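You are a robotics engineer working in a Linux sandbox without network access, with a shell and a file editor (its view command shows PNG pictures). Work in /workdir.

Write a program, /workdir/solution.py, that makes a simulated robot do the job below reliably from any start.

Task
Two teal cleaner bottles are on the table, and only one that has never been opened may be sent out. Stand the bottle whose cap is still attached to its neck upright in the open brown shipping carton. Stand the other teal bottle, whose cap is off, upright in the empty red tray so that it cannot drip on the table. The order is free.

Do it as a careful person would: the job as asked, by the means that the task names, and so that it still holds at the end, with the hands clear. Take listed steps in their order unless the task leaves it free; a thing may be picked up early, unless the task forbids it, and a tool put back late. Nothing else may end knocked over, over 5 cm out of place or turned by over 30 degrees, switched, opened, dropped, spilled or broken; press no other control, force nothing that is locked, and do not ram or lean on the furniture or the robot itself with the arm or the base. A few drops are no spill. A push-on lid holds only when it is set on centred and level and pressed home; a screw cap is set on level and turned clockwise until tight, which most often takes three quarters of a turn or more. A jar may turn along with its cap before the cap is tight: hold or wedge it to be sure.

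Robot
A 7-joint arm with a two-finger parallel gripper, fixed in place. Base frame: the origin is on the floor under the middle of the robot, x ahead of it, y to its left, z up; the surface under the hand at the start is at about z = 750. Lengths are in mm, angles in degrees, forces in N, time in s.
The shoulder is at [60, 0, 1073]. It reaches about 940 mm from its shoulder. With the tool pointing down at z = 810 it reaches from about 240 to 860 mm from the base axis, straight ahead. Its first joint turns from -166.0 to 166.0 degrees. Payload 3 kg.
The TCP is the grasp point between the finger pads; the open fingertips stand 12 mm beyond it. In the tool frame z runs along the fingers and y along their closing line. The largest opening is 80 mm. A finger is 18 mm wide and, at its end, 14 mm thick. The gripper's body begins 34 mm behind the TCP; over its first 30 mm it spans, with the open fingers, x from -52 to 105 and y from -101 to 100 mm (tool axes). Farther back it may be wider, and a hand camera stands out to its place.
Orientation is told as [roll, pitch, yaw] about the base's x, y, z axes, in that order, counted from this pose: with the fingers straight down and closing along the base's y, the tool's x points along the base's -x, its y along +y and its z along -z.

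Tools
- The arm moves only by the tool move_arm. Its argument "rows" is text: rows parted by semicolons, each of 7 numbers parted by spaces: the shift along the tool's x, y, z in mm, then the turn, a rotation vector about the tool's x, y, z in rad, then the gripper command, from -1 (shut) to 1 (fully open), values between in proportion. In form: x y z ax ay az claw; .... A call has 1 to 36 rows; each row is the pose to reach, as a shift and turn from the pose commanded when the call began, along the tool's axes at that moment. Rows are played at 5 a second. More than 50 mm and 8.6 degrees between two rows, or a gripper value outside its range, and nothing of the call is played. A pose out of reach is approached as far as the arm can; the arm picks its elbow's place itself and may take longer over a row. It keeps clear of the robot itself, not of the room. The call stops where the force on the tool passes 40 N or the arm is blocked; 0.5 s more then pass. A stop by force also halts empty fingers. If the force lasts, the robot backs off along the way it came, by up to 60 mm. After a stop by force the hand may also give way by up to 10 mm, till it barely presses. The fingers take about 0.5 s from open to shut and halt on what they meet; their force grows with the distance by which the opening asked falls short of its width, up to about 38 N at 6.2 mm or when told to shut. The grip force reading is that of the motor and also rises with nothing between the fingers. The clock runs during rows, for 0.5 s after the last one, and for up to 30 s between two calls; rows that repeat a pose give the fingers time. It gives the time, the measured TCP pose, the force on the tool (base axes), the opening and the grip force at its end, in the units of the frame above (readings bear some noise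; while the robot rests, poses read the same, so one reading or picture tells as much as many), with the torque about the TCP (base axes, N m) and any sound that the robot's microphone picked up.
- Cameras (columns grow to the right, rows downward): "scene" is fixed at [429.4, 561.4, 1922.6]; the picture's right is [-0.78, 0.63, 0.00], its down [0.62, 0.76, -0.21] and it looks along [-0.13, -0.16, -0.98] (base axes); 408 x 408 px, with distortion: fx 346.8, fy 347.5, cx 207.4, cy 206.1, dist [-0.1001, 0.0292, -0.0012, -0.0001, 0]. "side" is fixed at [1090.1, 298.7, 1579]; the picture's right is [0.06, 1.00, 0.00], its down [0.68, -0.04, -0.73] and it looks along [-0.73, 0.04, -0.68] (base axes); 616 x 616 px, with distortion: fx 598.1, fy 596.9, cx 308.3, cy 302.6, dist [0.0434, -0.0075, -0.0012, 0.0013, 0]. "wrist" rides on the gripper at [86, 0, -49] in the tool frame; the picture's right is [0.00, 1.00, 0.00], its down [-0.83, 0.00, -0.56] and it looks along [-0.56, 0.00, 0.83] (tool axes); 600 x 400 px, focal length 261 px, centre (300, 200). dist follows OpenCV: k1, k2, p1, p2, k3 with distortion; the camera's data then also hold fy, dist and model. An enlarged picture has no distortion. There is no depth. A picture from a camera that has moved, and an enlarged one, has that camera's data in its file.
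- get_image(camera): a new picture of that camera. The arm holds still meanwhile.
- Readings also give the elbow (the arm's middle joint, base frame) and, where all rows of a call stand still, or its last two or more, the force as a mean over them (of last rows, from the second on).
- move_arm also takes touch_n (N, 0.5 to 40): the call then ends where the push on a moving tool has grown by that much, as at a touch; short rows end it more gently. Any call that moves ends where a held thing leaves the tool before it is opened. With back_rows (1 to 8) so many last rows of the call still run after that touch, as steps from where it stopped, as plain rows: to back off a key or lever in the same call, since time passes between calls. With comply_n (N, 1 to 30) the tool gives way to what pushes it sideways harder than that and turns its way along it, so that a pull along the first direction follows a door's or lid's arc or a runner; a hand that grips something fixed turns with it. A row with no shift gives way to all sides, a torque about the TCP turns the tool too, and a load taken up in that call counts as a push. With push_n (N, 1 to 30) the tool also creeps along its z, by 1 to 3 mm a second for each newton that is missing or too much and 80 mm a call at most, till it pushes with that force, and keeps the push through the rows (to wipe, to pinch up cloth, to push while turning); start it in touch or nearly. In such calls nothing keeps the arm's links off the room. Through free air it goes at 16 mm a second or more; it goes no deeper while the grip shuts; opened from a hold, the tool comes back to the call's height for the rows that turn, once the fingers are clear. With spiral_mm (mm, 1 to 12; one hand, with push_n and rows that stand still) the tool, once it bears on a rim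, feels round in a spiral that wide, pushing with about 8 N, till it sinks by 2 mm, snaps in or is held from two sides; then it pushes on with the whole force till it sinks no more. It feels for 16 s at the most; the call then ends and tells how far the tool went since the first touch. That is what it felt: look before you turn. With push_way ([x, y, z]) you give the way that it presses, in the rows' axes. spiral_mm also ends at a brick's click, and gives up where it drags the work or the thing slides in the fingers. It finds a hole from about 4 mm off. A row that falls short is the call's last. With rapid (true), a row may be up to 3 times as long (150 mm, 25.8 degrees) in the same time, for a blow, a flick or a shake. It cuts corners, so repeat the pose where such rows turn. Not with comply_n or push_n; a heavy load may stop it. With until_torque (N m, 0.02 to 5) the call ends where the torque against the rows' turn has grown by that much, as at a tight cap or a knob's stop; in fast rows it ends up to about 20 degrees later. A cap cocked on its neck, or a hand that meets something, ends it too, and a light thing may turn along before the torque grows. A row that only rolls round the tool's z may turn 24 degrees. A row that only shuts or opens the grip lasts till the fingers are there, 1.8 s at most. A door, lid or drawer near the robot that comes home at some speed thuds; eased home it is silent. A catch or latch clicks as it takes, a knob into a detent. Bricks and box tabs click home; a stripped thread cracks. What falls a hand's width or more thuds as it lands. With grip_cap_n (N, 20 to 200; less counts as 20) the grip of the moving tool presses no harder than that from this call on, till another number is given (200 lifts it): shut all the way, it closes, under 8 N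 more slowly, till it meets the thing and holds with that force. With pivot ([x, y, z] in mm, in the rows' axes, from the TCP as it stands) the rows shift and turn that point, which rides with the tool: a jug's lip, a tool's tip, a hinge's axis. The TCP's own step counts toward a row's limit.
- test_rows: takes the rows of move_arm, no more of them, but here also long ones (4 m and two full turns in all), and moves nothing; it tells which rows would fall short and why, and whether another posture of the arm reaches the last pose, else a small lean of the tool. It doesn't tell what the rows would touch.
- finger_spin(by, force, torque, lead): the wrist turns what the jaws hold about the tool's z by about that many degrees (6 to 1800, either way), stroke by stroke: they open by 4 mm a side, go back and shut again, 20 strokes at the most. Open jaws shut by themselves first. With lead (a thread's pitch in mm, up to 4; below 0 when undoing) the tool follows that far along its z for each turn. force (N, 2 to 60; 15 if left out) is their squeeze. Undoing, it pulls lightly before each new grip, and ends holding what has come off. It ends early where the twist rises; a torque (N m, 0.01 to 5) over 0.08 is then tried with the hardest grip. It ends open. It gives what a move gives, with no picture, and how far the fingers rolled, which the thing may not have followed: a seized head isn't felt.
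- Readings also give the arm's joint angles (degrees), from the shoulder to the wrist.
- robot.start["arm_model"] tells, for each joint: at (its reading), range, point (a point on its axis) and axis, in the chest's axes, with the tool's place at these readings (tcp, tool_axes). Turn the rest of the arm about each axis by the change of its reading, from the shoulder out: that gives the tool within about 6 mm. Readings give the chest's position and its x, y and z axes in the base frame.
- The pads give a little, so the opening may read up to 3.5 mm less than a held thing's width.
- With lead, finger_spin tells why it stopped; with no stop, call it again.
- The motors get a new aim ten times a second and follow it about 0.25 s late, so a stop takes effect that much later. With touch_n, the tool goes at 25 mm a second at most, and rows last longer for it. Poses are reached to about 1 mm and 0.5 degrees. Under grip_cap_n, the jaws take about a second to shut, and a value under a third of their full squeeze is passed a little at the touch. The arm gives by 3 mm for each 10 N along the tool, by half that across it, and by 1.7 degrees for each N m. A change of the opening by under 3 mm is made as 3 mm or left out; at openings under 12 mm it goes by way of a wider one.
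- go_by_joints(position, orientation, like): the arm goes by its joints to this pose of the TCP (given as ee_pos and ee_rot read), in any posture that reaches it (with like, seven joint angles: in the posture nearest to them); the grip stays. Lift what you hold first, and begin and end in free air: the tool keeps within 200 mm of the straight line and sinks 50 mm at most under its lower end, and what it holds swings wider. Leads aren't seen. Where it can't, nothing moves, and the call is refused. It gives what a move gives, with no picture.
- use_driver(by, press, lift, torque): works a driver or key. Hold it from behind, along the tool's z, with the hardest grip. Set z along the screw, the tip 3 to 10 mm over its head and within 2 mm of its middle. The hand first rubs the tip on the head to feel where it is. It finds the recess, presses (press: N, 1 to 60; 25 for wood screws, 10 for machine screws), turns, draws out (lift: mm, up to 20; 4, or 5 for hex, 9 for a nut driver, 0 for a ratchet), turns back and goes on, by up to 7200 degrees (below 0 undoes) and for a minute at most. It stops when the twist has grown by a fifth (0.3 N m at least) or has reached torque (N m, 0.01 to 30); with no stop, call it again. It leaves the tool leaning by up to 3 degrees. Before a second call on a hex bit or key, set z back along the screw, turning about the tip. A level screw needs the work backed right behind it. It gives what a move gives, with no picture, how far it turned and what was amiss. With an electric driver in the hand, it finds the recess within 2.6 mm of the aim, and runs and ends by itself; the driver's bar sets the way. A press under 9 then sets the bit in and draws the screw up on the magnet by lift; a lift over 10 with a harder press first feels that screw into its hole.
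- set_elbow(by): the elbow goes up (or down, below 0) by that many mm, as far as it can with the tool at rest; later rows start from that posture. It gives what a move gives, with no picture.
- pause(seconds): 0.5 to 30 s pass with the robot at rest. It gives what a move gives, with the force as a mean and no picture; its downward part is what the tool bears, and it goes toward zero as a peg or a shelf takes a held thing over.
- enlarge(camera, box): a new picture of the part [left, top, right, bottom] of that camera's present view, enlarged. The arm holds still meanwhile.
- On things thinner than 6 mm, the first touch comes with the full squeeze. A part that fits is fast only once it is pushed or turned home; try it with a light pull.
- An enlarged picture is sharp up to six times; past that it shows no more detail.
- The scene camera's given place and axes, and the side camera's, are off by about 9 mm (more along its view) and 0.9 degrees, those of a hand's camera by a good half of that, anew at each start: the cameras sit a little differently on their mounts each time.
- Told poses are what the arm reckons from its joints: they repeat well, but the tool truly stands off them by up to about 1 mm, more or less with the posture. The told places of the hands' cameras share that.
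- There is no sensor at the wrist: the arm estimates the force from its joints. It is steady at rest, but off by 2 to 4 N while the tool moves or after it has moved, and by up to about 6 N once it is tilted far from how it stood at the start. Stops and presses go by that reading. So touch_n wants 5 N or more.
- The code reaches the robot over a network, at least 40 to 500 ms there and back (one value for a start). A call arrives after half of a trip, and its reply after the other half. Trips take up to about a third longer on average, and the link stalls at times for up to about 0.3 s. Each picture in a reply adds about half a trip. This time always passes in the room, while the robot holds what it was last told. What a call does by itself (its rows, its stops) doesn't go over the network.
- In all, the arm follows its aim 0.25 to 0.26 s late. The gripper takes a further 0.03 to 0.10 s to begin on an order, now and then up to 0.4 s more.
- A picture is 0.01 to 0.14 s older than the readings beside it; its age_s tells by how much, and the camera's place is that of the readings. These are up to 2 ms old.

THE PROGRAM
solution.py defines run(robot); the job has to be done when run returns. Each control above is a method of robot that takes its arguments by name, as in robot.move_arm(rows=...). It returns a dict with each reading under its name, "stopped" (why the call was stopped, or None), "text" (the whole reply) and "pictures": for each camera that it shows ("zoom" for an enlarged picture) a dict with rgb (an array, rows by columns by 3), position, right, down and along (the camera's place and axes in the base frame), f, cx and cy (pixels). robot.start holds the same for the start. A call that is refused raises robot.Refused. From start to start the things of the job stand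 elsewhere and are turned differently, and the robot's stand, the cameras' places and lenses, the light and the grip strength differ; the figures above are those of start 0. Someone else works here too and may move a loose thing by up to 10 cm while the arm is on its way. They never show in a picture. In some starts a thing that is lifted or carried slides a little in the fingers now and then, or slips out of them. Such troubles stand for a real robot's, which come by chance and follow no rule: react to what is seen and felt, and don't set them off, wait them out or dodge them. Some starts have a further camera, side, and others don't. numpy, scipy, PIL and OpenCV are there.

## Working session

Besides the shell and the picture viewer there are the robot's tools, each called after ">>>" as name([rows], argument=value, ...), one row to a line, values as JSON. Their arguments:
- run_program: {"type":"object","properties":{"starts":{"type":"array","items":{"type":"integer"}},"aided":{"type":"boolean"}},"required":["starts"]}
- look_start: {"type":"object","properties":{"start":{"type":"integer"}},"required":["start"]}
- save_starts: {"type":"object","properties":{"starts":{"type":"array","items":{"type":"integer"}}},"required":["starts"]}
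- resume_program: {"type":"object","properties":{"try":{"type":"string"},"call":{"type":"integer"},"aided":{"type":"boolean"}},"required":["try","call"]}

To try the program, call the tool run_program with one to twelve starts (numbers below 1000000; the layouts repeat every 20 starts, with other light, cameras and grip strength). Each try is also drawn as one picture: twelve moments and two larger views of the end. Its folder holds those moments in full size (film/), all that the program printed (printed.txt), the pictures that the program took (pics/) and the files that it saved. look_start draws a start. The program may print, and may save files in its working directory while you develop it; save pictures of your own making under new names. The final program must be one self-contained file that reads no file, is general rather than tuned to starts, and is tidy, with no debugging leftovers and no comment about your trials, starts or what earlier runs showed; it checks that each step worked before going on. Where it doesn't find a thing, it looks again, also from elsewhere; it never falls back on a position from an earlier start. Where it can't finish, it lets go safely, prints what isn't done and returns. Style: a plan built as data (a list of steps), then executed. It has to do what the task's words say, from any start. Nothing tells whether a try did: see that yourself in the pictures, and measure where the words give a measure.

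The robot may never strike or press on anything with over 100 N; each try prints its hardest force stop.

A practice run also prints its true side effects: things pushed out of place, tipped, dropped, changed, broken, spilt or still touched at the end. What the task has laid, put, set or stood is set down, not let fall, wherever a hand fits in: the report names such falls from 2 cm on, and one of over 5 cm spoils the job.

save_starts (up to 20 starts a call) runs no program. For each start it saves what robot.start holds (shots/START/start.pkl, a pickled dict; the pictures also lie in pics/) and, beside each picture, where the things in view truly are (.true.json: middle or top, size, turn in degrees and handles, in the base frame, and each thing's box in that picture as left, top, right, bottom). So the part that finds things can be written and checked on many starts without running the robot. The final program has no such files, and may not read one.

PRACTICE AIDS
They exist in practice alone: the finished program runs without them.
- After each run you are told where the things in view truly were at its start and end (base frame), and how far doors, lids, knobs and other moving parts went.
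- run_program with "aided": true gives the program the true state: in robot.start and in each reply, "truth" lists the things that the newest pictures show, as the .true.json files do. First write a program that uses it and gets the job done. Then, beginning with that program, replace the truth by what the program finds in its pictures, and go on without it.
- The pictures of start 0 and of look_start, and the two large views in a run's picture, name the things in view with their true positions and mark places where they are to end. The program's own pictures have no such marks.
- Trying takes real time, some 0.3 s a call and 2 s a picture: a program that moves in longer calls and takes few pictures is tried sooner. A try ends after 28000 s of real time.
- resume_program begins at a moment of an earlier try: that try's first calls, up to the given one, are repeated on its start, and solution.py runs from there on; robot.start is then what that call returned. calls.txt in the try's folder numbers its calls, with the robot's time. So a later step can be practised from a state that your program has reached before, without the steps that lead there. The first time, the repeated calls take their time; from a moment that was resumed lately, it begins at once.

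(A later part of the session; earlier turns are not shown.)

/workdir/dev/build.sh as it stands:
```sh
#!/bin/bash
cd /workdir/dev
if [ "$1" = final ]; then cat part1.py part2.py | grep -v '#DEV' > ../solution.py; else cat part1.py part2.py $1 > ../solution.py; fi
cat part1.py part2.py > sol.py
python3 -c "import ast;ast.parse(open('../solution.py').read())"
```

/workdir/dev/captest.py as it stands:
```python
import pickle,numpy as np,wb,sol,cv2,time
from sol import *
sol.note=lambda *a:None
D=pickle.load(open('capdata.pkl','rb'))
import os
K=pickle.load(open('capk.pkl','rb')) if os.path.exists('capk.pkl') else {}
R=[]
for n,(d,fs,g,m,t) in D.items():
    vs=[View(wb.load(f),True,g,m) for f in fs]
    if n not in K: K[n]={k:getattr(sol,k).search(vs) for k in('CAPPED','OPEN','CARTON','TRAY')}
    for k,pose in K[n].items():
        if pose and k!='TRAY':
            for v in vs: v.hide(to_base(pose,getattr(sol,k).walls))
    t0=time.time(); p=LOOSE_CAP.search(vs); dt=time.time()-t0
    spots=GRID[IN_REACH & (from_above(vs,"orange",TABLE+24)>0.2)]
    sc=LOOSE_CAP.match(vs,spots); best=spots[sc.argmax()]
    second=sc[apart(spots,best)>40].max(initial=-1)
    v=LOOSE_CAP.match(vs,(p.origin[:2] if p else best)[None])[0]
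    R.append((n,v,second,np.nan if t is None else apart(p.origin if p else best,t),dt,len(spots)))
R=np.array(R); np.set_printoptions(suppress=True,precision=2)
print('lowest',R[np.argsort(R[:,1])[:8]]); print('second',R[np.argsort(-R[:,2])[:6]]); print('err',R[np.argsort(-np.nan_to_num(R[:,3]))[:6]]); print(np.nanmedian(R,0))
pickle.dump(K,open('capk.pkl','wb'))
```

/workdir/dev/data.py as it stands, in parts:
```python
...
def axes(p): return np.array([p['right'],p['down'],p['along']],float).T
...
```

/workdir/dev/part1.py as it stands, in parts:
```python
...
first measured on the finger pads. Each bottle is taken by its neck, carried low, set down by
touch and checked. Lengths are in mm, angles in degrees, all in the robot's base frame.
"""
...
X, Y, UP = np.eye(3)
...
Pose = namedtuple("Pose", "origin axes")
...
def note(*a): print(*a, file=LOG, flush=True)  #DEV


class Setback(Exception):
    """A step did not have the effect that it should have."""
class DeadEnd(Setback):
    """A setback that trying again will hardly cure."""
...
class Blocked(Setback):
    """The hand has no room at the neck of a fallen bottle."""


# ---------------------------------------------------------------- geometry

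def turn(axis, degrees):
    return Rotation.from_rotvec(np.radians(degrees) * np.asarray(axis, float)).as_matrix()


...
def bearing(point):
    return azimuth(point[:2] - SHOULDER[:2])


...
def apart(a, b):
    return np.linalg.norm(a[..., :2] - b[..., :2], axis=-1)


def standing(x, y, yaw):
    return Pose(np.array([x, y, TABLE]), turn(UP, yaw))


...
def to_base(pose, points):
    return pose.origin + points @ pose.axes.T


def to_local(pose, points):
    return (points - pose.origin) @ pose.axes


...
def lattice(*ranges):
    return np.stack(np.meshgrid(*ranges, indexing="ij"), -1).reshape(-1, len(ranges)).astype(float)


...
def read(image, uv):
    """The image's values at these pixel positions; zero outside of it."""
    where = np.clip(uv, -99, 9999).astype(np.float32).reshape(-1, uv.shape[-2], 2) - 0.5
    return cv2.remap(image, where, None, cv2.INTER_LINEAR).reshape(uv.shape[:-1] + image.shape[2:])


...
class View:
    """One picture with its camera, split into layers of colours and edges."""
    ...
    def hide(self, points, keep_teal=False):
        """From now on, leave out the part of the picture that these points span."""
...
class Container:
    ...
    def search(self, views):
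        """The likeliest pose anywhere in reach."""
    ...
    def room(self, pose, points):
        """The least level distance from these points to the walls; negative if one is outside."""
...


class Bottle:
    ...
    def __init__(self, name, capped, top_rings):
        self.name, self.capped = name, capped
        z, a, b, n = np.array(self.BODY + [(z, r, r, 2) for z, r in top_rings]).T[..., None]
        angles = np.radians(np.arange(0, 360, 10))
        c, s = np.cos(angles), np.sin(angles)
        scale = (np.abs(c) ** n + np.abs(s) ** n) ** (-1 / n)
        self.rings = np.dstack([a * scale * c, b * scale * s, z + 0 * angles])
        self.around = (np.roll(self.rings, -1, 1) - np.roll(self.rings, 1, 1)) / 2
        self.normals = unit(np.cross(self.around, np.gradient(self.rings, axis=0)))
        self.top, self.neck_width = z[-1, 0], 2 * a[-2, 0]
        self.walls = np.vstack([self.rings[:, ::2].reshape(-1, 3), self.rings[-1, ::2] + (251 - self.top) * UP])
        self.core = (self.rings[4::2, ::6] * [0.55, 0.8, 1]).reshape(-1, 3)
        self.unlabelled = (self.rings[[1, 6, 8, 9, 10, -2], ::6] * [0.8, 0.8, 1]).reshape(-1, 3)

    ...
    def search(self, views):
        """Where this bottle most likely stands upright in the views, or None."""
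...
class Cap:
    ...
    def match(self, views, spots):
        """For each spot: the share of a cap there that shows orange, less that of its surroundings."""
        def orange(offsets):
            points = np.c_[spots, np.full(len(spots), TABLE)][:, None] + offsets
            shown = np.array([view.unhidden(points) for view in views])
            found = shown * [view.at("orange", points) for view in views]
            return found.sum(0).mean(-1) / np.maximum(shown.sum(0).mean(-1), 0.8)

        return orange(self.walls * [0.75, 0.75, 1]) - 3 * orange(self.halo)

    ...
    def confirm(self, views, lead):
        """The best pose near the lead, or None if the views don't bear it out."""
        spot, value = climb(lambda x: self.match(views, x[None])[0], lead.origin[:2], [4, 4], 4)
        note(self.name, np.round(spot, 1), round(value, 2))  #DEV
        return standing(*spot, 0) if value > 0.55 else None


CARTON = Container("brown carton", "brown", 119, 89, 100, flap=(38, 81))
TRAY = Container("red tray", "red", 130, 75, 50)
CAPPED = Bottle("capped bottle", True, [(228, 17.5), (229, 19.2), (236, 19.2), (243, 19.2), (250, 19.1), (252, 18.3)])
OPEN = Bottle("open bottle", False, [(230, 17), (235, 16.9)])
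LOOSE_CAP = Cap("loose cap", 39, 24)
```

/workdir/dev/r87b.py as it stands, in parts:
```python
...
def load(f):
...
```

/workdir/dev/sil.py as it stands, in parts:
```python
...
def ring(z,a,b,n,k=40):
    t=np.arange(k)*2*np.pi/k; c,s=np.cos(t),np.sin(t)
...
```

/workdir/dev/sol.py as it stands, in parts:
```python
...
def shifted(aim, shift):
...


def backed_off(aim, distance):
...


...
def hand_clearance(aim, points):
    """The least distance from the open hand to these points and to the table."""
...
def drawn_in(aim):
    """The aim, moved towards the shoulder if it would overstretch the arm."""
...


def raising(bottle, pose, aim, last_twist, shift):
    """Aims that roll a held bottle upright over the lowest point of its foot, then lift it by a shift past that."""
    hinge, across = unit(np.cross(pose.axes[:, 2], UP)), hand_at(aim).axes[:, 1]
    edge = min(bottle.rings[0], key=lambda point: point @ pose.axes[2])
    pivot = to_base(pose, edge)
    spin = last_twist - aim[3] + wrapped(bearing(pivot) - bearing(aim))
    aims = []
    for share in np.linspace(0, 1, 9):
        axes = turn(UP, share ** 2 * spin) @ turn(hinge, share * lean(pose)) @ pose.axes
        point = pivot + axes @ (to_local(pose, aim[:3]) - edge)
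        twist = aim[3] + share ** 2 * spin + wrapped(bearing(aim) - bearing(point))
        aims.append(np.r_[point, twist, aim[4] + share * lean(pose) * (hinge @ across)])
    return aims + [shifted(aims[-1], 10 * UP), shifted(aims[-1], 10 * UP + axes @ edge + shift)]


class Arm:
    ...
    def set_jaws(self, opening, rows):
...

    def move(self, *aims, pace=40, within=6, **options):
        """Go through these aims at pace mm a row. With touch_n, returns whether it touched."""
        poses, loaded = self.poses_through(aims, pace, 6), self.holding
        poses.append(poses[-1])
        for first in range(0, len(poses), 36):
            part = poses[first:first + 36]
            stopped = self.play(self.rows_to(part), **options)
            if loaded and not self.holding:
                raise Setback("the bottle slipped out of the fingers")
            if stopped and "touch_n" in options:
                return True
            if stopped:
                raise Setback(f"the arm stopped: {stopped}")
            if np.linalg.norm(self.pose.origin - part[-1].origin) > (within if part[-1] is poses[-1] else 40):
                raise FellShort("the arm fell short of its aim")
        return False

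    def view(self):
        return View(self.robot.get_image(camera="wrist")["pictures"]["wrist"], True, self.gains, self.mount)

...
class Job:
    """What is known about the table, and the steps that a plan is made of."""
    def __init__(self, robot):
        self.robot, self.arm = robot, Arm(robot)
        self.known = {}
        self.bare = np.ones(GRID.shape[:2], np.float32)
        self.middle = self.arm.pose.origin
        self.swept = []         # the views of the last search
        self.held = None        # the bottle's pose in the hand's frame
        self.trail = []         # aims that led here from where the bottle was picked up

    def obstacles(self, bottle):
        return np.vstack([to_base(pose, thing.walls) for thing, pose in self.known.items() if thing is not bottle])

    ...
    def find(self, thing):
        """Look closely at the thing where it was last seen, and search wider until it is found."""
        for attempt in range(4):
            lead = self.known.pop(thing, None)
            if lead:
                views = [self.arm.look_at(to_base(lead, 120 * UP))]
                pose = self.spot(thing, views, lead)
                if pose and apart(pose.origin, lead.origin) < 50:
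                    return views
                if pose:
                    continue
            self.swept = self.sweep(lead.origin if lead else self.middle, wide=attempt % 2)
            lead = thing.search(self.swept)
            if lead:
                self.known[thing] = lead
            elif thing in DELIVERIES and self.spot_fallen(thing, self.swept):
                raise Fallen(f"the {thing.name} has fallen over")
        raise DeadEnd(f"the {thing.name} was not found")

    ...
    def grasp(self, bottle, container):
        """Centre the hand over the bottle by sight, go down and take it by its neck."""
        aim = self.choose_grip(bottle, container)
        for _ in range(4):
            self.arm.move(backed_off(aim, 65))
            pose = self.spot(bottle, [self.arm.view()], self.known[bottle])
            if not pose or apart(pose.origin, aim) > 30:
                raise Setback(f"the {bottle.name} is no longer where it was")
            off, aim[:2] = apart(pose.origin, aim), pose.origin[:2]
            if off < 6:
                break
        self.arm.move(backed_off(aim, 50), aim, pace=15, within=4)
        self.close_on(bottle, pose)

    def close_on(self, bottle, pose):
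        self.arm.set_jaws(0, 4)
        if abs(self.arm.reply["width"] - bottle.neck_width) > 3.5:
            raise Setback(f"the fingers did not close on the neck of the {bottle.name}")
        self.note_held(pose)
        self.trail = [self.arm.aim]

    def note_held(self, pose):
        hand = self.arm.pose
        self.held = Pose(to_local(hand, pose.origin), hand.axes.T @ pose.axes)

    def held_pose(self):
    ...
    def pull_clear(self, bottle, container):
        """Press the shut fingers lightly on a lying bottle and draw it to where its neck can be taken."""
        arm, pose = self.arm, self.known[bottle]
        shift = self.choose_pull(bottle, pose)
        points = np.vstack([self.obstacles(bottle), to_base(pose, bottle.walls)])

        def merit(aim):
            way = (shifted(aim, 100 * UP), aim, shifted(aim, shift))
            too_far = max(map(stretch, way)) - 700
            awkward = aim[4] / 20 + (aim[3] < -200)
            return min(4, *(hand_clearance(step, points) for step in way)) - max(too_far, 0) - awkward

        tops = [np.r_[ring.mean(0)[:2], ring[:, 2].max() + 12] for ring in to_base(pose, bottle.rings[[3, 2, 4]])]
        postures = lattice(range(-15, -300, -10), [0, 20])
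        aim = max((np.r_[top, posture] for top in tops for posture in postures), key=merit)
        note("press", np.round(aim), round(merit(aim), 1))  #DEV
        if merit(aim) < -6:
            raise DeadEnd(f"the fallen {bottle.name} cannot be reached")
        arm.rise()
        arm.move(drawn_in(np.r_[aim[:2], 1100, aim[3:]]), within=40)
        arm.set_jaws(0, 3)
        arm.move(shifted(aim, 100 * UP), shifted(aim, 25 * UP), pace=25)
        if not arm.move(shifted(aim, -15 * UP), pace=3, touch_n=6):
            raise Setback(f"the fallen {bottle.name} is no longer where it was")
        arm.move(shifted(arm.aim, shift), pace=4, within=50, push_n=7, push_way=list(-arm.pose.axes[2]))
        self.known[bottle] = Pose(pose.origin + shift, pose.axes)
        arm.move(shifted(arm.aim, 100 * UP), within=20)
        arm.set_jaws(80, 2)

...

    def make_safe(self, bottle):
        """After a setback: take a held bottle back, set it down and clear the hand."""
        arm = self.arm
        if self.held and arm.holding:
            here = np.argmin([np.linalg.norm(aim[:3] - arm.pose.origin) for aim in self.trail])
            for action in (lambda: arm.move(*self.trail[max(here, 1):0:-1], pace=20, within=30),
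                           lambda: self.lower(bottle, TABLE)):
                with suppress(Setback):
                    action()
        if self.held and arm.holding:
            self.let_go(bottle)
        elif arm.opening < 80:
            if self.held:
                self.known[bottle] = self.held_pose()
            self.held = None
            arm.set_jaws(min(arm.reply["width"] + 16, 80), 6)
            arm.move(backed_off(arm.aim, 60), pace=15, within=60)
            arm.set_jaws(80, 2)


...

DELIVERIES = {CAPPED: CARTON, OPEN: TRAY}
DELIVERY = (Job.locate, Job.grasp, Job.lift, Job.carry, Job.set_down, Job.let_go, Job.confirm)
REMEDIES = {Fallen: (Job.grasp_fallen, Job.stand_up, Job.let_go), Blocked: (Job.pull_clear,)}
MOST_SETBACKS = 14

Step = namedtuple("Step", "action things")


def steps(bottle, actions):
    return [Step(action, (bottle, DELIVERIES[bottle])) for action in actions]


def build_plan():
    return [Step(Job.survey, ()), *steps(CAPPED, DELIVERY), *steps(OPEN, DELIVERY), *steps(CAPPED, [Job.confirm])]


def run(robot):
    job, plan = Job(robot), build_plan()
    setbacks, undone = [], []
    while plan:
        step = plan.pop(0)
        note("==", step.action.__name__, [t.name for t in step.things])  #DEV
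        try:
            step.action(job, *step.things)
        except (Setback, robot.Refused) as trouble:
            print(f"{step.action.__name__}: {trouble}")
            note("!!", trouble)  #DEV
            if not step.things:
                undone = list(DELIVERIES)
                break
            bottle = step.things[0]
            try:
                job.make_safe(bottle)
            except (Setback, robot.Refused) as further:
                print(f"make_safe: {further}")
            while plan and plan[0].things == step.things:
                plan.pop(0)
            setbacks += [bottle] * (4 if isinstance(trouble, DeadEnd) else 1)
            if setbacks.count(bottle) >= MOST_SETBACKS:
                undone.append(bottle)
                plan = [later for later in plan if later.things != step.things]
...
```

```bash
cd /workdir/dev; cat > capk.py <<'E'
import pickle,numpy as np,wb,sol,cv2,os
from multiprocessing import Pool
sol.note=lambda *a:None
D=pickle.load(open('capdata.pkl','rb'))
def one(n):
    d,fs,g,m,t=D[n]
    vs=[sol.View(wb.load(f),True,g,m) for f in fs]
    return n,{k:getattr(sol,k).search(vs) for k in('CAPPED','OPEN','CARTON')}
if __name__=='__main__':
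    cv2.setNumThreads(1)
    with Pool(2) as P: pickle.dump(dict(P.map(one,list(D),1)),open('capk.pkl','wb'))
E
export OMP_NUM_THREADS=1 OPENBLAS_NUM_THREADS=1; time python3 capk.py; python3 captest.py
```

```text
lowest [[1124.      0.69    0.22     nan    0.03  144.  ]
 [   4.      0.7     0.25     nan    0.03  159.  ]
 [  44.      0.73    0.21     nan    0.03  171.  ]
 [  24.      0.74    0.22     nan    0.04  194.  ]
 [  84.      0.74    0.28     nan    0.03  175.  ]
 [1144.      0.74    0.23     nan    0.03  136.  ]
 [  64.      0.75    0.23     nan    0.03  143.  ]
 [ 104.      0.75    0.23     nan    0.03  205.  ]]
second [[  95.      0.85    0.32    9.55    0.03  239.  ]
 [  72.      0.85    0.32     nan    0.03  275.  ]
 [1091.      0.85    0.32    5.      0.03  280.  ]
 [  63.      0.99    0.32    2.24    0.03  191.  ]
 [  94.      0.87    0.32    6.8     0.03  180.  ]
 [  80.      0.89    0.32    6.4     0.03  337.  ]]
err [[ 79.     0.88   0.25  66.29   0.03 430.  ]
 [ 97.     0.84   0.2   55.76   0.03 158.  ]
 [ 95.     0.85   0.32   9.55   0.03 239.  ]
 [ 51.     0.91   0.31   8.54   0.03 173.  ]
 [ 54.     0.81   0.29   8.25   0.03 124.  ]
 [ 45.     0.9    0.26   7.43   0.03 167.  ]]
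[ 66.5    0.92   0.26   3.04   0.03 190.  ]
real	5m23.985s
user	10m25.085s
sys	0m1.958s
```

```bash
cd /workdir/dev; grep -n "note_held\|close_on" part2.py; python3 - <<'E'
p=open('part1.py').read()
def rep(a,b,n=1):
    global p
    assert p.count(a)==n,(a,p.count(a))
    p=p.replace(a,b)
rep("value > 0.55 else","value > 0.5 else")
rep("self.walls * [0.75, 0.75, 1]","self.walls * [0.85, 0.85, 1]")
rep('''    """The hand has no room at the neck of a fallen bottle."""
''','''    """The hand has no room at the neck of a fallen bottle."""


class Strayed(Setback):
    """The loose cap was found away from its place."""
''')
rep('''touch and checked. Lengths are in mm, angles in degrees, all in the robot's base frame.''',
'''touch and checked. A bottle that has fallen is stood up again, and the loose cap is put back if
the fall has pushed it away. Lengths are in mm, angles in degrees, all in the robot's base frame.''')
open('part1.py','w').write(p)

p=open('part2.py').read()
rep('''def raising(''','''def low_aim(places, tilts, shift, points):
    """The best aim at one of these places from which the hand can go on by a shift; None if it has no room."""
    def merit(aim):
        way = (shifted(aim, 100 * UP), aim, shifted(aim, shift))
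        too_far = max(map(stretch, way)) - 700
        awkward = aim[4] / 20 + (aim[3] < -200)
        return min(4, *(hand_clearance(step, points) for step in way)) - max(too_far, 0) - awkward

    postures = lattice(range(-15, -300, -10), tilts)
    aim = max((np.r_[place, posture] for place in places for posture in postures), key=merit)
    note("low aim", np.round(aim), round(merit(aim), 1))  #DEV
    return aim if merit(aim) >= -6 else None


def raising(''')
rep('''        points = np.vstack([self.obstacles(bottle), to_base(pose, bottle.walls)])

        def merit(aim):
            way = (shifted(aim, 100 * UP), aim, shifted(aim, shift))
            too_far = max(map(stretch, way)) - 700
            awkward = aim[4] / 20 + (aim[3] < -200)
            return min(4, *(hand_clearance(step, points) for step in way)) - max(too_far, 0) - awkward

        tops = [np.r_[ring.mean(0)[:2], ring[:, 2].max() + 12] for ring in to_base(pose, bottle.rings[[3, 2, 4]])]
        postures = lattice(range(-15, -300, -10), [0, 20])
        aim = max((np.r_[top, posture] for top in tops for posture in postures), key=merit)
        note("press", np.round(aim), round(merit(aim), 1))  #DEV
        if merit(aim) < -6:
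''','''        tops = [np.r_[ring.mean(0)[:2], ring[:, 2].max() + 12] for ring in to_base(pose, bottle.rings[[3, 2, 4]])]
        aim = low_aim(tops, [0, 20], shift, np.vstack([self.obstacles(bottle), to_base(pose, bottle.walls)]))
        if aim is None:
''')
rep('"the bottle slipped out of the fingers"','"the load slipped out of the fingers"')
rep('''    def view(self):
''','''    def release(self):
        """Open just enough to free what is between the fingers, draw back, then open wide."""
        self.set_jaws(min(self.reply["width"] + 16, 80), 6)
        self.move(backed_off(self.aim, 60), pace=15, within=60)
        self.set_jaws(80, 2)

    def view(self):
''')
rep('''            arm.set_jaws(min(arm.reply["width"] + 16, 80), 6)
            arm.move(backed_off(arm.aim, 60), pace=15, within=60)
            arm.set_jaws(80, 2)
''','''            arm.release()
''')
rep("self.close_on(bottle, pose)","self.take(bottle, pose)",2)
rep('''    def close_on(self, bottle, pose):
        self.arm.set_jaws(0, 4)
        if abs(self.arm.reply["width"] - bottle.neck_width) > 3.5:
            raise Setback(f"the fingers did not close on the neck of the {bottle.name}")
        self.note_held(pose)
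        self.trail = [self.arm.aim]

    def note_held(self, pose):
        hand = self.arm.pose
        self.held = Pose(to_local(hand, pose.origin), hand.axes.T @ pose.axes)
''','''    def close_on(self, thing):
        self.arm.set_jaws(0, 4)
        if abs(self.arm.reply["width"] - thing.grip_width) > 3.5:
            raise Setback(f"the fingers did not get hold of the {thing.name}")

    def take(self, bottle, pose):
        self.close_on(bottle)
        hand = self.arm.pose
        self.held = Pose(to_local(hand, pose.origin), hand.axes.T @ pose.axes)
        self.trail = [self.arm.aim]
''')
rep('''        self.trail = []         # aims that led here from where the bottle was picked up
''','''        self.trail = []         # aims that led here from where the bottle was picked up
        self.cap_place = None   # where the loose cap stood at first
        self.toppled = False    # whether a bottle has been found fallen
''')
rep('''        if pose:
            self.known[bottle] = pose
        return pose

    def spot(''','''        if pose:
            self.known[bottle], self.toppled = pose, True
        return pose

    def spot(''')
rep('''            if lead:
                self.known[thing] = lead

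    def locate(''','''            if lead:
                self.known[thing] = lead
        for view in views:
            for thing in self.known.keys() - {TRAY}:
                view.hide(to_base(self.known[thing], thing.walls))
        self.cap_place = LOOSE_CAP.search(views)

    def locate(''')
rep('''    def make_safe(self, bottle):''','''    def check_cap(self, cap):
        """If a bottle has toppled, see that the loose cap is still in its place."""
        if self.toppled and self.cap_place:
            self.known.setdefault(cap, self.cap_place)
            self.find(cap)
            if apart(self.known[cap].origin, self.cap_place.origin) > 35:
                raise Strayed(f"the {cap.name} has been pushed away")

    def grasp_cap(self, cap):
        """Centre the hand over the loose cap by sight, feel the way down and take it."""
        arm, lead = self.arm, self.known[cap]
        aim = low_aim([lead.origin + (cap.top - 2) * UP], range(0, 41, 5),
                      self.cap_place.origin - lead.origin, self.obstacles(cap))
        if aim is None:
            raise DeadEnd(f"the {cap.name} cannot be reached")
        arm.move(drawn_in(np.r_[aim[:2], 1100, aim[3:]]), within=40)
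        arm.move(shifted(aim, 100 * UP), backed_off(aim, 65), pace=25, within=10)
        pose = self.spot(cap, [arm.view()], lead)
        if not pose or apart(pose.origin, aim) > 20:
            raise Setback(f"the {cap.name} is no longer where it was")
        aim[:2] = pose.origin[:2]
        arm.set_jaws(cap.grip_width + 16, 3)
        if arm.move(backed_off(aim, 35), aim, pace=4, touch_n=8):
            raise DeadEnd(f"something is in the way at the {cap.name}")
        self.close_on(cap)

    def return_cap(self, cap):
        """Carry the held cap, just clear of the table, to its place and set it down."""
        here = self.arm.aim
        there = np.r_[self.cap_place.origin[:2], here[2:]]
        self.arm.move(shifted(here, 14 * UP), shifted(there, 14 * UP), pace=4, touch_n=8)
        self.arm.move(shifted(self.arm.aim, -18 * UP), pace=3, within=20, touch_n=6)
        self.known[cap] = standing(*self.arm.aim[:2], 0)
        self.arm.release()

    def make_safe(self, bottle):''')
i=p.index('DELIVERIES = {')
p=p[:i]+'''DELIVERIES = {CAPPED: CARTON, OPEN: TRAY}
DELIVERY = (Job.locate, Job.grasp, Job.lift, Job.carry, Job.set_down, Job.let_go, Job.confirm)
WORK = {CAPPED: DELIVERY, OPEN: DELIVERY, LOOSE_CAP: (Job.check_cap,)}
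REMEDIES = {Fallen: (Job.grasp_fallen, Job.stand_up, Job.let_go),
            Blocked: (Job.pull_clear,),
            Strayed: (Job.grasp_cap, Job.return_cap)}
MOST_SETBACKS = 14

Step = namedtuple("Step", "action things")


def steps(thing, actions=None):
    things = (thing, DELIVERIES[thing]) if thing in DELIVERIES else (thing,)
    return [Step(action, things) for action in actions or WORK[thing]]


def build_plan():
    return [Step(Job.survey, ()), *steps(CAPPED), *steps(OPEN), *steps(CAPPED, [Job.confirm]), *steps(LOOSE_CAP)]


def run(robot):
    job, plan = Job(robot), build_plan()
    setbacks, undone = [], []
    while plan:
        step = plan.pop(0)
        note("==", step.action.__name__, [t.name for t in step.things])  #DEV
        try:
            step.action(job, *step.things)
        except (Setback, robot.Refused) as trouble:
            print(f"{step.action.__name__}: {trouble}")
            note("!!", trouble)  #DEV
            if not step.things:
                undone = list(DELIVERIES)
                break
            thing = step.things[0]
            try:
                job.make_safe(thing)
            except (Setback, robot.Refused) as further:
                print(f"make_safe: {further}")
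            while plan and plan[0].things == step.things:
                plan.pop(0)
            setbacks += [thing] * (4 if isinstance(trouble, DeadEnd) else 1)
            if setbacks.count(thing) >= MOST_SETBACKS:
                undone.append(thing)
                plan = [later for later in plan if later.things != step.things]
            elif isinstance(trouble, DeadEnd):
                plan = sorted(plan + steps(thing), key=lambda later: LOOSE_CAP in later.things)
            else:
                plan = steps(thing, REMEDIES.get(type(trouble), ()) + WORK[thing]) + plan
    for thing in undone:
        place = f"the {DELIVERIES[thing].name}" if thing in DELIVERIES else "its place"
        print(f"Not done: the {thing.name} does not stand in {place}.")
    if not undone:
        print("Both bottles stand where they belong.")
'''
p=p.replace('neck_width','grip_width')
open('part2.py','w').write(p)
p=open('part1.py').read().replace('neck_width','grip_width'); open('part1.py','w').write(p)
E
./build.sh; python3 captest.py; python3 -m pyflakes sol.py 2>&1 | head; awk 'length>120 && !/#DEV/' sol.py
cat > shove.py <<'E'


_survey = Job.survey
def _shifted_place(self):
    _survey(self)
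    note("true cap place", self.cap_place.origin)
    rng = np.random.default_rng(int(self.arm.gains[0] * 1e6))
    self.cap_place = Pose(self.cap_place.origin + 42 * turn(UP, bearing(self.cap_place.origin) + rng.uniform(120, 240))[:, 0], self.cap_place.axes)
    self.toppled = True
_shifted_place.__name__ = "survey"
Job.survey = _shifted_place
E
```

```text
384:        self.close_on(bottle, pose)
386:    def close_on(self, bottle, pose):
390:        self.note_held(pose)
393:    def note_held(self, pose):
618:        self.close_on(bottle, pose)
lowest [[  44.      0.61    0.22     nan    0.02  171.  ]
 [1124.      0.61    0.22     nan    0.02  144.  ]
 [1144.      0.62    0.19     nan    0.02  136.  ]
 [  24.      0.63    0.22     nan    0.02  194.  ]
 [  64.      0.64    0.23     nan    0.02  143.  ]
 [  84.      0.64    0.25     nan    0.03  175.  ]
 [   4.      0.64    0.24     nan    0.02  159.  ]
 [ 104.      0.66    0.23     nan    0.03  205.  ]]
second [[ 95.     0.73   0.31  12.17   0.02 239.  ]
 [ 55.     0.82   0.29   2.5    0.03 155.  ]
 [ 72.     0.73   0.29    nan   0.03 275.  ]
 [ 21.     0.82   0.29   1.5    0.02 408.  ]
 [ 80.     0.82   0.28   4.61   0.03 337.  ]
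 [ 50.     0.81   0.28   6.32   0.02 293.  ]]
err [[  79.      0.77    0.25   65.7     0.03  430.  ]
 [  97.      0.74    0.17   55.47    0.02  158.  ]
 [  95.      0.73    0.31   12.17    0.02  239.  ]
 [  53.      0.77    0.26    9.22    0.02  172.  ]
 [  49.      0.77    0.24    7.5     0.02  114.  ]
 [1049.      0.87    0.25    7.38    0.02  207.  ]]
[ 66.5    0.78   0.24   3.54   0.02 190.  ]
python3.13: No module named pyflakes
```

```bash
cd /workdir/dev; sed -i 's/value > 0.5 else None/value > 0.45 else None/' part1.py; grep -n "0.45 else" part1.py; ./build.sh shove.py; tail -12 ../solution.py
```

```text
565:        return standing(*spot, 0) if value > 0.45 else None
        print("Both bottles stand where they belong.")


_survey = Job.survey
def _shifted_place(self):
    _survey(self)
    note("true cap place", self.cap_place.origin)
    rng = np.random.default_rng(int(self.arm.gains[0] * 1e6))
    self.cap_place = Pose(self.cap_place.origin + 42 * turn(UP, bearing(self.cap_place.origin) + rng.uniform(120, 240))[:, 0], self.cap_place.axes)
    self.toppled = True
_shifted_place.__name__ = "survey"
Job.survey = _shifted_place
```

>>> run_program(starts=[102,84,112,113,105,98])

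```text
start 102: the program ran to its end; ended at 106 s after 61 calls; force stops 0; side effects: none; picture: runs/103_start102/film.png
truly, at the start (base frame, mm): cleaner bottle middle [491.0, 494.0, 874.0], turned 132.0 degrees; shipping carton top [627.0, 336.0, 752.0], turned 46.0 degrees; cleaner bottle middle [373.0, 607.0, 874.0], turned 20.0 degrees; outgoing post tray top [132.0, 812.0, 752.0], turned 175.0 degrees; lid middle [491.0, 494.0, 989.0], turned 132.0 degrees; outgoing post tray middle [132.0, 812.0, 775.0], turned 85.0 degrees; shipping carton back flap middle [550.0, 410.0, 891.0], turned to 115.0 degrees (shut 0.0, open 130.0)
truly, at the end (base frame, mm): cleaner bottle middle [627.0, 341.0, 877.0], turned 115.0 degrees; shipping carton top [627.0, 336.0, 752.0], turned 46.0 degrees; cleaner bottle middle [130.0, 812.0, 878.0], turned 41.0 degrees; outgoing post tray top [132.0, 812.0, 752.0], turned 175.0 degrees; shipping carton back flap middle [550.0, 410.0, 891.0], turned to 115.0 degrees (shut 0.0, open 130.0)
truly, parts that move: shipping carton back flap turns from 0 (shut) to 130 (open) degrees: 115 at the start, 115 to 115 on the way, 115 at the end; shipping carton front flap turns from 0 (shut) to 130 (open) degrees: 115 at the start, 115 to 115 on the way, 115 at the end; adding machine zero key slides from 0 (shut) to 3 (open) mm: -0 at the start, -0 to -0 on the way, -0 at the end; adding machine total key slides from 0 (shut) to 3 (open) mm: -0 at the start, -0 to -0 on the way, -0 at the end; adding machine one key slides from 0 (shut) to 3 (open) mm: -0 at the start, -0 to -0 on the way, -0 at the end; heavy stapler lever turns from 0 (shut) to 32 (open) degrees: -0 at the start, -0 to -0 on the way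, -0 at the end; postal scale tare key slides from 0 (shut) to 3 (open) mm: -0 at the start, -0 to -0 on the way, -0 at the end
check_cap: the loose cap has been pushed away
grasp_cap: the loose cap cannot be reached
check_cap: the loose cap has been pushed away
grasp_cap: the loose cap cannot be reached
check_cap: the loose cap has been pushed away
grasp_cap: the loose cap cannot be reached
Not done: the loose cap does not stand in its place.

start 84: the program ran to its end; ended at 95 s after 59 calls; force stops 0; side effects: none; picture: runs/103_start84/film.png
truly, at the start (base frame, mm): cleaner bottle middle [479.0, 416.0, 874.0], turned -13.0 degrees; shipping carton top [684.0, 282.0, 752.0], turned -56.0 degrees; cleaner bottle middle [371.0, 650.0, 874.0], turned 155.0 degrees; outgoing post tray top [188.0, 769.0, 752.0], turned -39.0 degrees; lid middle [479.0, 416.0, 989.0], turned -13.0 degrees; shipping carton front flap middle [595.0, 222.0, 891.0], turned to 115.0 degrees (shut 0.0, open 130.0); shipping carton middle [684.0, 282.0, 800.0], turned -56.0 degrees; shipping carton back flap middle [772.0, 342.0, 891.0], turned to 115.0 degrees (shut 0.0, open 130.0)
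truly, at the end (base frame, mm): cleaner bottle middle [684.0, 283.0, 877.0], turned -34.0 degrees; cleaner bottle middle [191.0, 768.0, 878.0], turned 171.0 degrees; outgoing post tray top [188.0, 769.0, 752.0], turned -39.0 degrees
truly, parts that move: shipping carton front flap turns from 0 (shut) to 130 (open) degrees: 115 at the start, 115 to 115 on the way, 115 at the end; shipping carton back flap turns from 0 (shut) to 130 (open) degrees: 115 at the start, 115 to 115 on the way, 115 at the end; adding machine total key slides from 0 (shut) to 3 (open) mm: -0 at the start, -0 to -0 on the way, -0 at the end; adding machine zero key slides from 0 (shut) to 3 (open) mm: -0 at the start, -0 to -0 on the way, -0 at the end; heavy stapler lever turns from 0 (shut) to 32 (open) degrees: -0 at the start, -0 to -0 on the way, -0 at the end; postal scale tare key slides from 0 (shut) to 3 (open) mm: -0 at the start, -0 to -0 on the way, -0 at the end
check_cap: the loose cap has been pushed away
grasp_cap: the loose cap cannot be reached
check_cap: the loose cap has been pushed away
grasp_cap: the loose cap cannot be reached
check_cap: the loose cap has been pushed away
grasp_cap: the loose cap cannot be reached
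Not done: the loose cap does not stand in its place.

start 112: the program ran to its end; ended at 144 s after 84 calls; force stops 0; side effects: none; picture: runs/103_start112/film.png
truly, at the start (base frame, mm): cleaner bottle middle [414.0, 402.0, 874.0], turned 94.0 degrees; shipping carton top [583.0, 255.0, 752.0], turned 131.0 degrees; cleaner bottle middle [326.0, 531.0, 874.0], turned 76.0 degrees; outgoing post tray top [54.0, 825.0, 752.0], turned 176.0 degrees; lid middle [414.0, 402.0, 989.0], turned 94.0 degrees; shipping carton back flap middle [503.0, 185.0, 891.0], turned to 115.0 degrees (shut 0.0, open 130.0); shipping carton front flap middle [664.0, 325.0, 891.0], turned to 115.0 degrees (shut 0.0, open 130.0); shipping carton middle [583.0, 255.0, 800.0], turned 131.0 degrees
truly, at the end (base frame, mm): cleaner bottle middle [585.0, 259.0, 877.0], turned 72.0 degrees; shipping carton top [583.0, 255.0, 752.0], turned 131.0 degrees; cleaner bottle middle [55.0, 830.0, 878.0], turned 106.0 degrees; outgoing post tray top [54.0, 825.0, 752.0], turned 176.0 degrees; lid middle [326.0, 683.0, 762.0], turned -134.0 degrees
truly, parts that move: shipping carton back flap turns from 0 (shut) to 130 (open) degrees: 115 at the start, 115 to 115 on the way, 115 at the end; shipping carton front flap turns from 0 (shut) to 130 (open) degrees: 115 at the start, 115 to 115 on the way, 115 at the end; adding machine zero key slides from 0 (shut) to 3 (open) mm: -0 at the start, -0 to -0 on the way, -0 at the end; adding machine total key slides from 0 (shut) to 3 (open) mm: -0 at the start, -0 to -0 on the way, -0 at the end; postal scale tare key slides from 0 (shut) to 3 (open) mm: -0 at the start, -0 to -0 on the way, -0 at the end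; label printer print key slides from 0 (shut) to 3 (open) mm: -0 at the start, -0 to -0 on the way, -0 at the end; postal scale power key slides from 0 (shut) to 3 (open) mm: -0 at the start, -0 to -0 on the way, -0 at the end; heavy stapler lever turns from 0 (shut) to 32 (open) degrees: -0 at the start, -0 to -0 on the way, -0 at the end
lift: the load slipped out of the fingers
check_cap: the loose cap has been pushed away
Both bottles stand where they belong.

start 113: the program ran to its end; ended at 121 s after 70 calls; force stops 0; side effects: none; picture: runs/103_start113/film.png
truly, at the start (base frame, mm): cleaner bottle middle [620.0, 354.0, 874.0], turned 114.0 degrees; shipping carton top [740.0, 197.0, 752.0], turned 52.0 degrees; cleaner bottle middle [334.0, 660.0, 874.0], turned -147.0 degrees; outgoing post tray top [40.0, 838.0, 752.0], turned 137.0 degrees; lid middle [620.0, 354.0, 989.0], turned 114.0 degrees; shipping carton back flap middle [657.0, 263.0, 891.0], turned to 115.0 degrees (shut 0.0, open 130.0)
truly, at the end (base frame, mm): cleaner bottle middle [739.0, 199.0, 877.0], turned 98.0 degrees; shipping carton top [740.0, 197.0, 752.0], turned 52.0 degrees; cleaner bottle middle [35.0, 836.0, 878.0], turned -126.0 degrees; outgoing post tray top [40.0, 838.0, 752.0], turned 137.0 degrees
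truly, parts that move: shipping carton back flap turns from 0 (shut) to 130 (open) degrees: 115 at the start, 115 to 115 on the way, 115 at the end; shipping carton front flap turns from 0 (shut) to 130 (open) degrees: 115 at the start, 115 to 115 on the way, 115 at the end; adding machine zero key slides from 0 (shut) to 3 (open) mm: -0 at the start, -0 to -0 on the way, -0 at the end; adding machine total key slides from 0 (shut) to 3 (open) mm: -0 at the start, -0 to -0 on the way, -0 at the end; adding machine plus key slides from 0 (shut) to 3 (open) mm: -0 at the start, -0 to -0 on the way, -0 at the end; heavy stapler lever turns from 0 (shut) to 32 (open) degrees: -0 at the start, -0 to -0 on the way, -0 at the end; postal scale tare key slides from 0 (shut) to 3 (open) mm: -0 at the start, -0 to -0 on the way, -0 at the end; label printer print key slides from 0 (shut) to 3 (open) mm: -0 at the start, -0 to -0 on the way, -0 at the end
check_cap: the loose cap has been pushed away
Both bottles stand where they belong.

start 105: the program ran to its end; ended at 146 s after 69 calls; force stops 0; side effects: none; picture: runs/103_start105/film.png
truly, at the start (base frame, mm): cleaner bottle middle [541.0, 20.0, 874.0], turned -78.0 degrees; shipping carton top [567.0, -218.0, 752.0], turned 58.0 degrees; cleaner bottle middle [508.0, 332.0, 874.0], turned -134.0 degrees; outgoing post tray top [521.0, 597.0, 752.0], turned -87.0 degrees; shipping carton back flap middle [476.0, -162.0, 891.0], turned to 115.0 degrees (shut 0.0, open 130.0); lid middle [541.0, 20.0, 989.0], turned -78.0 degrees; shipping carton front flap middle [658.0, -274.0, 891.0], turned to 115.0 degrees (shut 0.0, open 130.0); shipping carton middle [567.0, -218.0, 800.0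], turned 58.0 degrees
truly, at the end (base frame, mm): cleaner bottle middle [568.0, -215.0, 877.0], turned -103.0 degrees; shipping carton top [567.0, -218.0, 752.0], turned 58.0 degrees; cleaner bottle middle [522.0, 596.0, 878.0], turned -119.0 degrees; outgoing post tray top [521.0, 597.0, 752.0], turned -87.0 degrees; lid middle [660.0, 287.0, 762.0], turned -179.0 degrees
truly, parts that move: shipping carton back flap turns from 0 (shut) to 130 (open) degrees: 115 at the start, 115 to 115 on the way, 115 at the end; shipping carton front flap turns from 0 (shut) to 130 (open) degrees: 115 at the start, 115 to 115 on the way, 115 at the end; adding machine zero key slides from 0 (shut) to 3 (open) mm: -0 at the start, -0 to -0 on the way, -0 at the end; adding machine total key slides from 0 (shut) to 3 (open) mm: -0 at the start, -0 to -0 on the way, -0 at the end; adding machine one key slides from 0 (shut) to 3 (open) mm: -0 at the start, -0 to -0 on the way, -0 at the end; postal scale tare key slides from 0 (shut) to 3 (open) mm: -0 at the start, -0 to -0 on the way, -0 at the end; heavy stapler lever turns from 0 (shut) to 32 (open) degrees: -0 at the start, -0 to -0 on the way, -0 at the end; label printer print key slides from 0 (shut) to 3 (open) mm: -0 at the start, -0 to -0 on the way, -0 at the end
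check_cap: the loose cap has been pushed away
Both bottles stand where they belong.

start 98: the program ran to its end; ended at 166 s after 101 calls; force stops 0; side effects: none; picture: runs/103_start98/film.png
truly, at the start (base frame, mm): cleaner bottle middle [416.0, 322.0, 874.0], turned -113.0 degrees; shipping carton top [622.0, 175.0, 752.0], turned 135.0 degrees; cleaner bottle middle [305.0, 462.0, 874.0], turned 158.0 degrees; outgoing post tray top [144.0, 687.0, 752.0], turned -29.0 degrees; outgoing post tray middle [144.0, 687.0, 775.0], turned -119.0 degrees
truly, at the end (base frame, mm): cleaner bottle middle [621.0, 177.0, 877.0], turned -137.0 degrees; shipping carton top [622.0, 175.0, 752.0], turned 135.0 degrees; cleaner bottle middle [141.0, 688.0, 878.0], turned 179.0 degrees; outgoing post tray top [144.0, 687.0, 752.0], turned -29.0 degrees; lid middle [323.0, 611.0, 762.0], turned -133.0 degrees
truly, parts that move: shipping carton back flap turns from 0 (shut) to 130 (open) degrees: 115 at the start, 115 to 115 on the way, 115 at the end; shipping carton front flap turns from 0 (shut) to 130 (open) degrees: 115 at the start, 115 to 115 on the way, 115 at the end; adding machine zero key slides from 0 (shut) to 3 (open) mm: -0 at the start, -0 to -0 on the way, -0 at the end; adding machine total key slides from 0 (shut) to 3 (open) mm: -0 at the start, -0 to -0 on the way, -0 at the end; adding machine one key slides from 0 (shut) to 3 (open) mm: -0 at the start, -0 to -0 on the way, -0 at the end; postal scale tare key slides from 0 (shut) to 3 (open) mm: -0 at the start, -0 to -0 on the way, -0 at the end; heavy stapler lever turns from 0 (shut) to 32 (open) degrees: -0 at the start, -0 to -0 on the way, -0 at the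 end; label printer print key slides from 0 (shut) to 3 (open) mm: -0 at the start, -0 to -0 on the way, -0 at the end
lift: the capped bottle has slid in the fingers
lift: the load slipped out of the fingers
check_cap: the loose cap has been pushed away
Both bottles stand where they belong.
```

```bash
cd /workdir/runs; for s in 102 84 112 113 105 98; do echo "--- $s"; grep "true cap" 103_start$s/log.txt; sed -n '/== check_cap/,$p' 103_start$s/log.txt | cut -c1-150 | head -32; done
```

```text
--- 102
true cap place [352.5 776.  750. ]
== check_cap ['loose cap']
   102.6 [298.5, 593.8, 1199.2, -15.0, 33.1] F [3.8, -2.9, -0.9] w 80.0 12  
loose cap [335.6 718.1] 0.0
loose cap [353.5 778.5] 0.8
loose cap [353.5 778.5] 0.8
!! the loose cap has been pushed away
== grasp_cap ['loose cap']
low aim [354. 778. 772. -55.  35.] -9.9
!! the loose cap cannot be reached
== check_cap ['loose cap']
   104.3 [285.8, 599.1, 1199.3, -15.1, 37.2] F [3.6, -2.2, 0.9] w 80.0 2  
loose cap [353. 779.] 0.8
!! the loose cap has been pushed away
== grasp_cap ['loose cap']
low aim [353. 779. 772. -55.  35.] -10.0
!! the loose cap cannot be reached
== check_cap ['loose cap']
   106.1 [284.9, 598.6, 1200.4, -15.1, 37.2] F [3.8, -1.8, 0.6] w 80.0 2  
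loose cap [353. 778.] 0.76
!! the loose cap has been pushed away
== grasp_cap ['loose cap']
low aim [353. 778. 772. -55.  35.] -8.9
!! the loose cap cannot be reached
--- 84
true cap place [357.  774.5 750. ]
== check_cap ['loose cap']
   91.7 [264.2, 607.5, 1199.8, -14.9, 34.2] F [0.5, 1.1, 0.6] w 80.0 14  
loose cap [355.5 775.7] 0.88
!! the loose cap has been pushed away
== grasp_cap ['loose cap']
low aim [ 355.  776.  772. -295.   40.] -26.3
!! the loose cap cannot be reached
== check_cap ['loose cap']
   93.1 [287.7, 597.7, 1199.9, -15.1, 37.1] F [-1.4, 1.9, -0.6] w 80.0 2  
loose cap [355.  775.7] 0.91
!! the loose cap has been pushed away
== grasp_cap ['loose cap']
low aim [ 355.  776.  772. -295.   40.] -26.1
!! the loose cap cannot be reached
== check_cap ['loose cap']
   94.5 [287.6, 597.8, 1199.9, -15.2, 36.8] F [-1.8, 1.9, -0.8] w 80.0 2  
loose cap [355.5 775.2] 0.89
!! the loose cap has been pushed away
== grasp_cap ['loose cap']
low aim [ 355.  775.  772. -295.   40.] -25.9
!! the loose cap cannot be reached
--- 112
true cap place [354.5 712.  750. ]
== check_cap ['loose cap']
   114.4 [291.1, 596.9, 1198.7, -15.0, 27.2] F [0.2, -1.7, -1.3] w 79.9 12  
loose cap [326.7 678.4] -0.33
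loose cap [356.  713.5] 0.85
loose cap [356.  713.5] 0.85
!! the loose cap has been pushed away
== grasp_cap ['loose cap']
low aim [356. 714. 772. -15.   0.] 4.0
   116.8 [339.4, 673.4, 1100.5, -15.0, 0.1] F [0.3, 1.1, -1.0] w 79.9 6  
   119.8 [356.5, 712.9, 837.2, -14.9, 0.1] F [0.8, 0.6, -0.6] w 79.9 12  
loose cap [353.  706.5] 0.9
   121.3 [356.5, 712.9, 837.0, -14.9, 0.1] F [0.1, 0.9, -0.4] w 55.1 3  
   125.5 [352.7, 706.9, 771.9, -15.0, -0.1] F [1.5, 0.2, -0.1] w 55.1 18  
   127.3 [352.6, 706.9, 771.9, -15.0, -0.1] F [1.4, 0.1, 0.0] w 38.8 4  
== return_cap ['loose cap']
   130.7 [324.0, 682.9, 786.0, -15.4, -0.4] F [1.3, 1.0, -0.3] w 38.8 14  
   132.9 [324.7, 683.3, 771.9, -15.3, -0.1] F [0.3, -0.5, 4.2] w 38.8 8  
   135.3 [324.9, 682.9, 772.0, -15.3, -0.1] F [1.7, -0.6, -0.8] w 54.7 6  
   137.0 [324.5, 682.9, 827.5, -15.3, 0.0] F [0.9, -0.2, -0.1] w 54.7 6  
   138.2 [324.6, 682.9, 827.5, -15.3, 0.0] F [0.8, -0.2, -0.1] w 79.6 2  
== check_cap ['loose cap']
   140.3 [324.8, 682.6, 1050.3, -15.3, -0.3] F [0.8, -0.8, -1.6] w 79.6 7  
   141.7 [321.5, 675.4, 1130.0, -15.3, 0.2] F [0.2, 0.3, -0.5] w 79.6 4  
   143.5 [290.8, 597.2, 1200.4, -14.7, 27.2] F [0.8, -1.5, -0.5] w 79.6 6  
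loose cap [328.2 688.3] 0.86
--- 113
true cap place [385.5 740.5 750. ]
== check_cap ['loose cap']
   93.2 [319.7, 587.4, 1200.3, -15.1, 30.9] F [1.2, -0.3, -2.2] w 79.6 15  
loose cap [373.2 706.3] -0.31
loose cap [386.  742.5] 0.91
loose cap [386.  742.5] 0.91
!! the loose cap has been pushed away
== grasp_cap ['loose cap']
low aim [386. 742. 772. -15.  10.] 3.5
   95.4 [369.6, 703.3, 1099.7, -15.1, 9.9] F [1.4, 0.0, -1.9] w 79.6 6  
   98.4 [378.9, 733.1, 837.0, -14.9, 9.9] F [1.1, 0.6, 0.0] w 79.6 12  
loose cap [387.5 741.5] 0.93
   99.9 [379.0, 733.0, 836.9, -14.9, 9.9] F [1.1, 0.6, 0.1] w 54.6 3  
   104.0 [387.4, 741.1, 771.9, -15.0, 9.8] F [-0.8, 2.9, -3.1] w 54.6 18  
   105.6 [387.4, 741.1, 772.0, -15.0, 9.8] F [-0.9, 2.8, -3.1] w 38.6 4  
== return_cap ['loose cap']
   109.4 [369.3, 702.2, 785.9, -15.0, 10.0] F [2.1, 0.5, -1.9] w 38.6 16  
   111.5 [369.6, 702.4, 772.0, -15.0, 10.0] F [-0.3, -0.9, -2.3] w 38.6 8 stopped in row 8: the force on the tool changed by as much as was aske 
   113.7 [369.6, 702.4, 772.0, -15.0, 10.0] F [-0.2, -0.8, -2.7] w 54.6 6  
   115.4 [363.0, 694.0, 830.7, -15.2, 10.0] F [1.1, 0.4, -1.4] w 54.6 6  
   116.6 [363.0, 694.1, 830.7, -15.2, 10.0] F [1.2, 0.4, -1.3] w 79.6 2  
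== check_cap ['loose cap']
   118.5 [363.1, 694.0, 1050.6, -15.2, 10.0] F [0.8, 0.6, -1.5] w 79.6 7  
   119.7 [362.8, 694.2, 1130.2, -15.3, 10.0] F [0.7, 0.3, -3.4] w 79.6 3  
   121.3 [319.1, 586.1, 1200.0, -14.7, 30.7] F [2.0, -0.4, -1.4] w 79.6 5  
loose cap [367.1 704.4] 0.88
--- 105
true cap place [699.5 300.  750. ]
== check_cap ['loose cap']
   112.0 [622.5, 270.7, 1198.8, -15.2, 21.9] F [-0.6, 1.0, 0.3] w 79.9 13  
loose cap [655.5 291.3] -0.33
loose cap [700.5 300. ] 0.9
loose cap [700.5 300. ] 0.9
!! the loose cap has been pushed away
== grasp_cap ['loose cap']
low aim [700. 300. 772. -15.   0.] 4.0
   114.8 [700.7, 299.3, 1100.0, -14.9, 0.0] F [0.0, 0.7, -0.5] w 79.9 5  
   118.1 [699.8, 300.7, 837.0, -15.1, -0.2] F [0.2, -0.4, 0.9] w 79.9 12  
loose cap [700. 299.] 0.84
   120.4 [699.7, 300.8, 837.1, -15.1, -0.2] F [0.2, -0.5, 1.1] w 55.0 3  
   124.9 [700.2, 299.3, 771.8, -15.0, -0.1] F [0.8, -0.5, 0.2] w 55.0 18  
   126.9 [700.0, 299.5, 772.0, -15.0, 0.0] F [1.4, 0.1, 0.4] w 38.8 4  
== return_cap ['loose cap']
   130.9 [659.6, 286.6, 786.2, -14.9, -0.2] F [0.8, -0.7, 0.4] w 38.8 16  
   133.5 [660.0, 286.3, 772.2, -15.0, 0.0] F [0.3, -0.6, 2.5] w 38.8 8 stopped in row 8: the force on the tool changed by as much as was aske 
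   135.7 [660.0, 286.3, 772.2, -15.0, 0.0] F [0.5, -0.5, 1.9] w 54.8 6  
   137.9 [660.4, 286.0, 831.9, -14.9, -0.0] F [-0.1, 0.3, -0.2] w 54.8 6  
   139.4 [660.2, 286.2, 831.7, -15.0, 0.0] F [0.5, 0.1, -0.2] w 79.8 2  
== check_cap ['loose cap']
   141.7 [659.9, 285.6, 1050.4, -14.9, 0.1] F [-0.1, 0.1, 1.0] w 79.8 7  
   143.1 [659.8, 286.2, 1130.0, -15.0, -0.1] F [-0.3, -0.1, 0.6] w 79.8 3  
   145.0 [624.5, 269.1, 1200.1, -15.0, 22.1] F [0.2, -0.4, 0.3] w 79.8 5  
loose cap [659.5 287.3] 0.89
--- 98
true cap place [352.  640.5 750. ]
== check_cap ['loose cap']
   136.9 [305.5, 575.0, 1199.1, -15.3, 22.2] F [0.7, 0.5, 0.0] w 79.5 14  
loose cap [324.  605.1] -0.33
loose cap [352.5 638. ] 0.88
loose cap [352.5 638. ] 0.88
!! the loose cap has been pushed away
== grasp_cap ['loose cap']
low aim [352. 638. 772. -45.   0.] 4.0
   139.6 [352.5, 637.3, 1099.6, -44.6, 0.2] F [-0.6, -0.8, 0.5] w 79.5 8  
   142.6 [351.4, 638.2, 837.1, -45.3, -0.3] F [-0.1, 0.3, 0.3] w 79.5 12  
loose cap [352.5 636. ] 0.92
   144.2 [351.3, 638.2, 837.2, -45.3, -0.3] F [-0.1, 0.3, 0.4] w 54.5 3  
   148.5 [352.5, 636.2, 772.0, -45.1, -0.3] F [-0.9, -0.2, 0.9] w 54.5 18  
   150.1 [352.5, 636.3, 772.3, -45.1, -0.2] F [-1.6, -0.6, 1.8] w 38.3 4  
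== return_cap ['loose cap']
   153.7 [321.9, 610.9, 786.7, -45.2, 0.2] F [0.4, -0.6, 1.9] w 38.3 15  
   156.0 [322.3, 610.8, 772.4, -45.1, 0.2] F [-0.8, 0.3, 0.7] w 38.3 8 stopped in row 8: the force on the tool changed by as much as was aske 
   157.8 [322.4, 610.8, 772.4, -45.1, 0.2] F [-0.7, 0.6, 0.1] w 54.5 6  
   159.6 [322.0, 610.6, 831.7, -45.1, 0.2] F [-1.4, 0.2, 0.1] w 54.5 6  
   160.8 [322.0, 610.6, 831.6, -45.1, 0.2] F [-1.5, 0.2, 0.0] w 80.0 2  
== check_cap ['loose cap']
   162.9 [322.1, 610.9, 1050.4, -45.1, 0.2] F [-1.3, -1.0, 1.9] w 80.0 7  
   164.1 [322.2, 611.0, 1130.6, -45.1, 0.1] F [-1.0, -1.2, -0.1] w 80.0 3  
   166.3 [306.4, 574.2, 1200.1, -15.1, 21.9] F [0.8, 1.1, 0.5] w 80.0 8  
loose cap [322.3 613.8] 0.84
```

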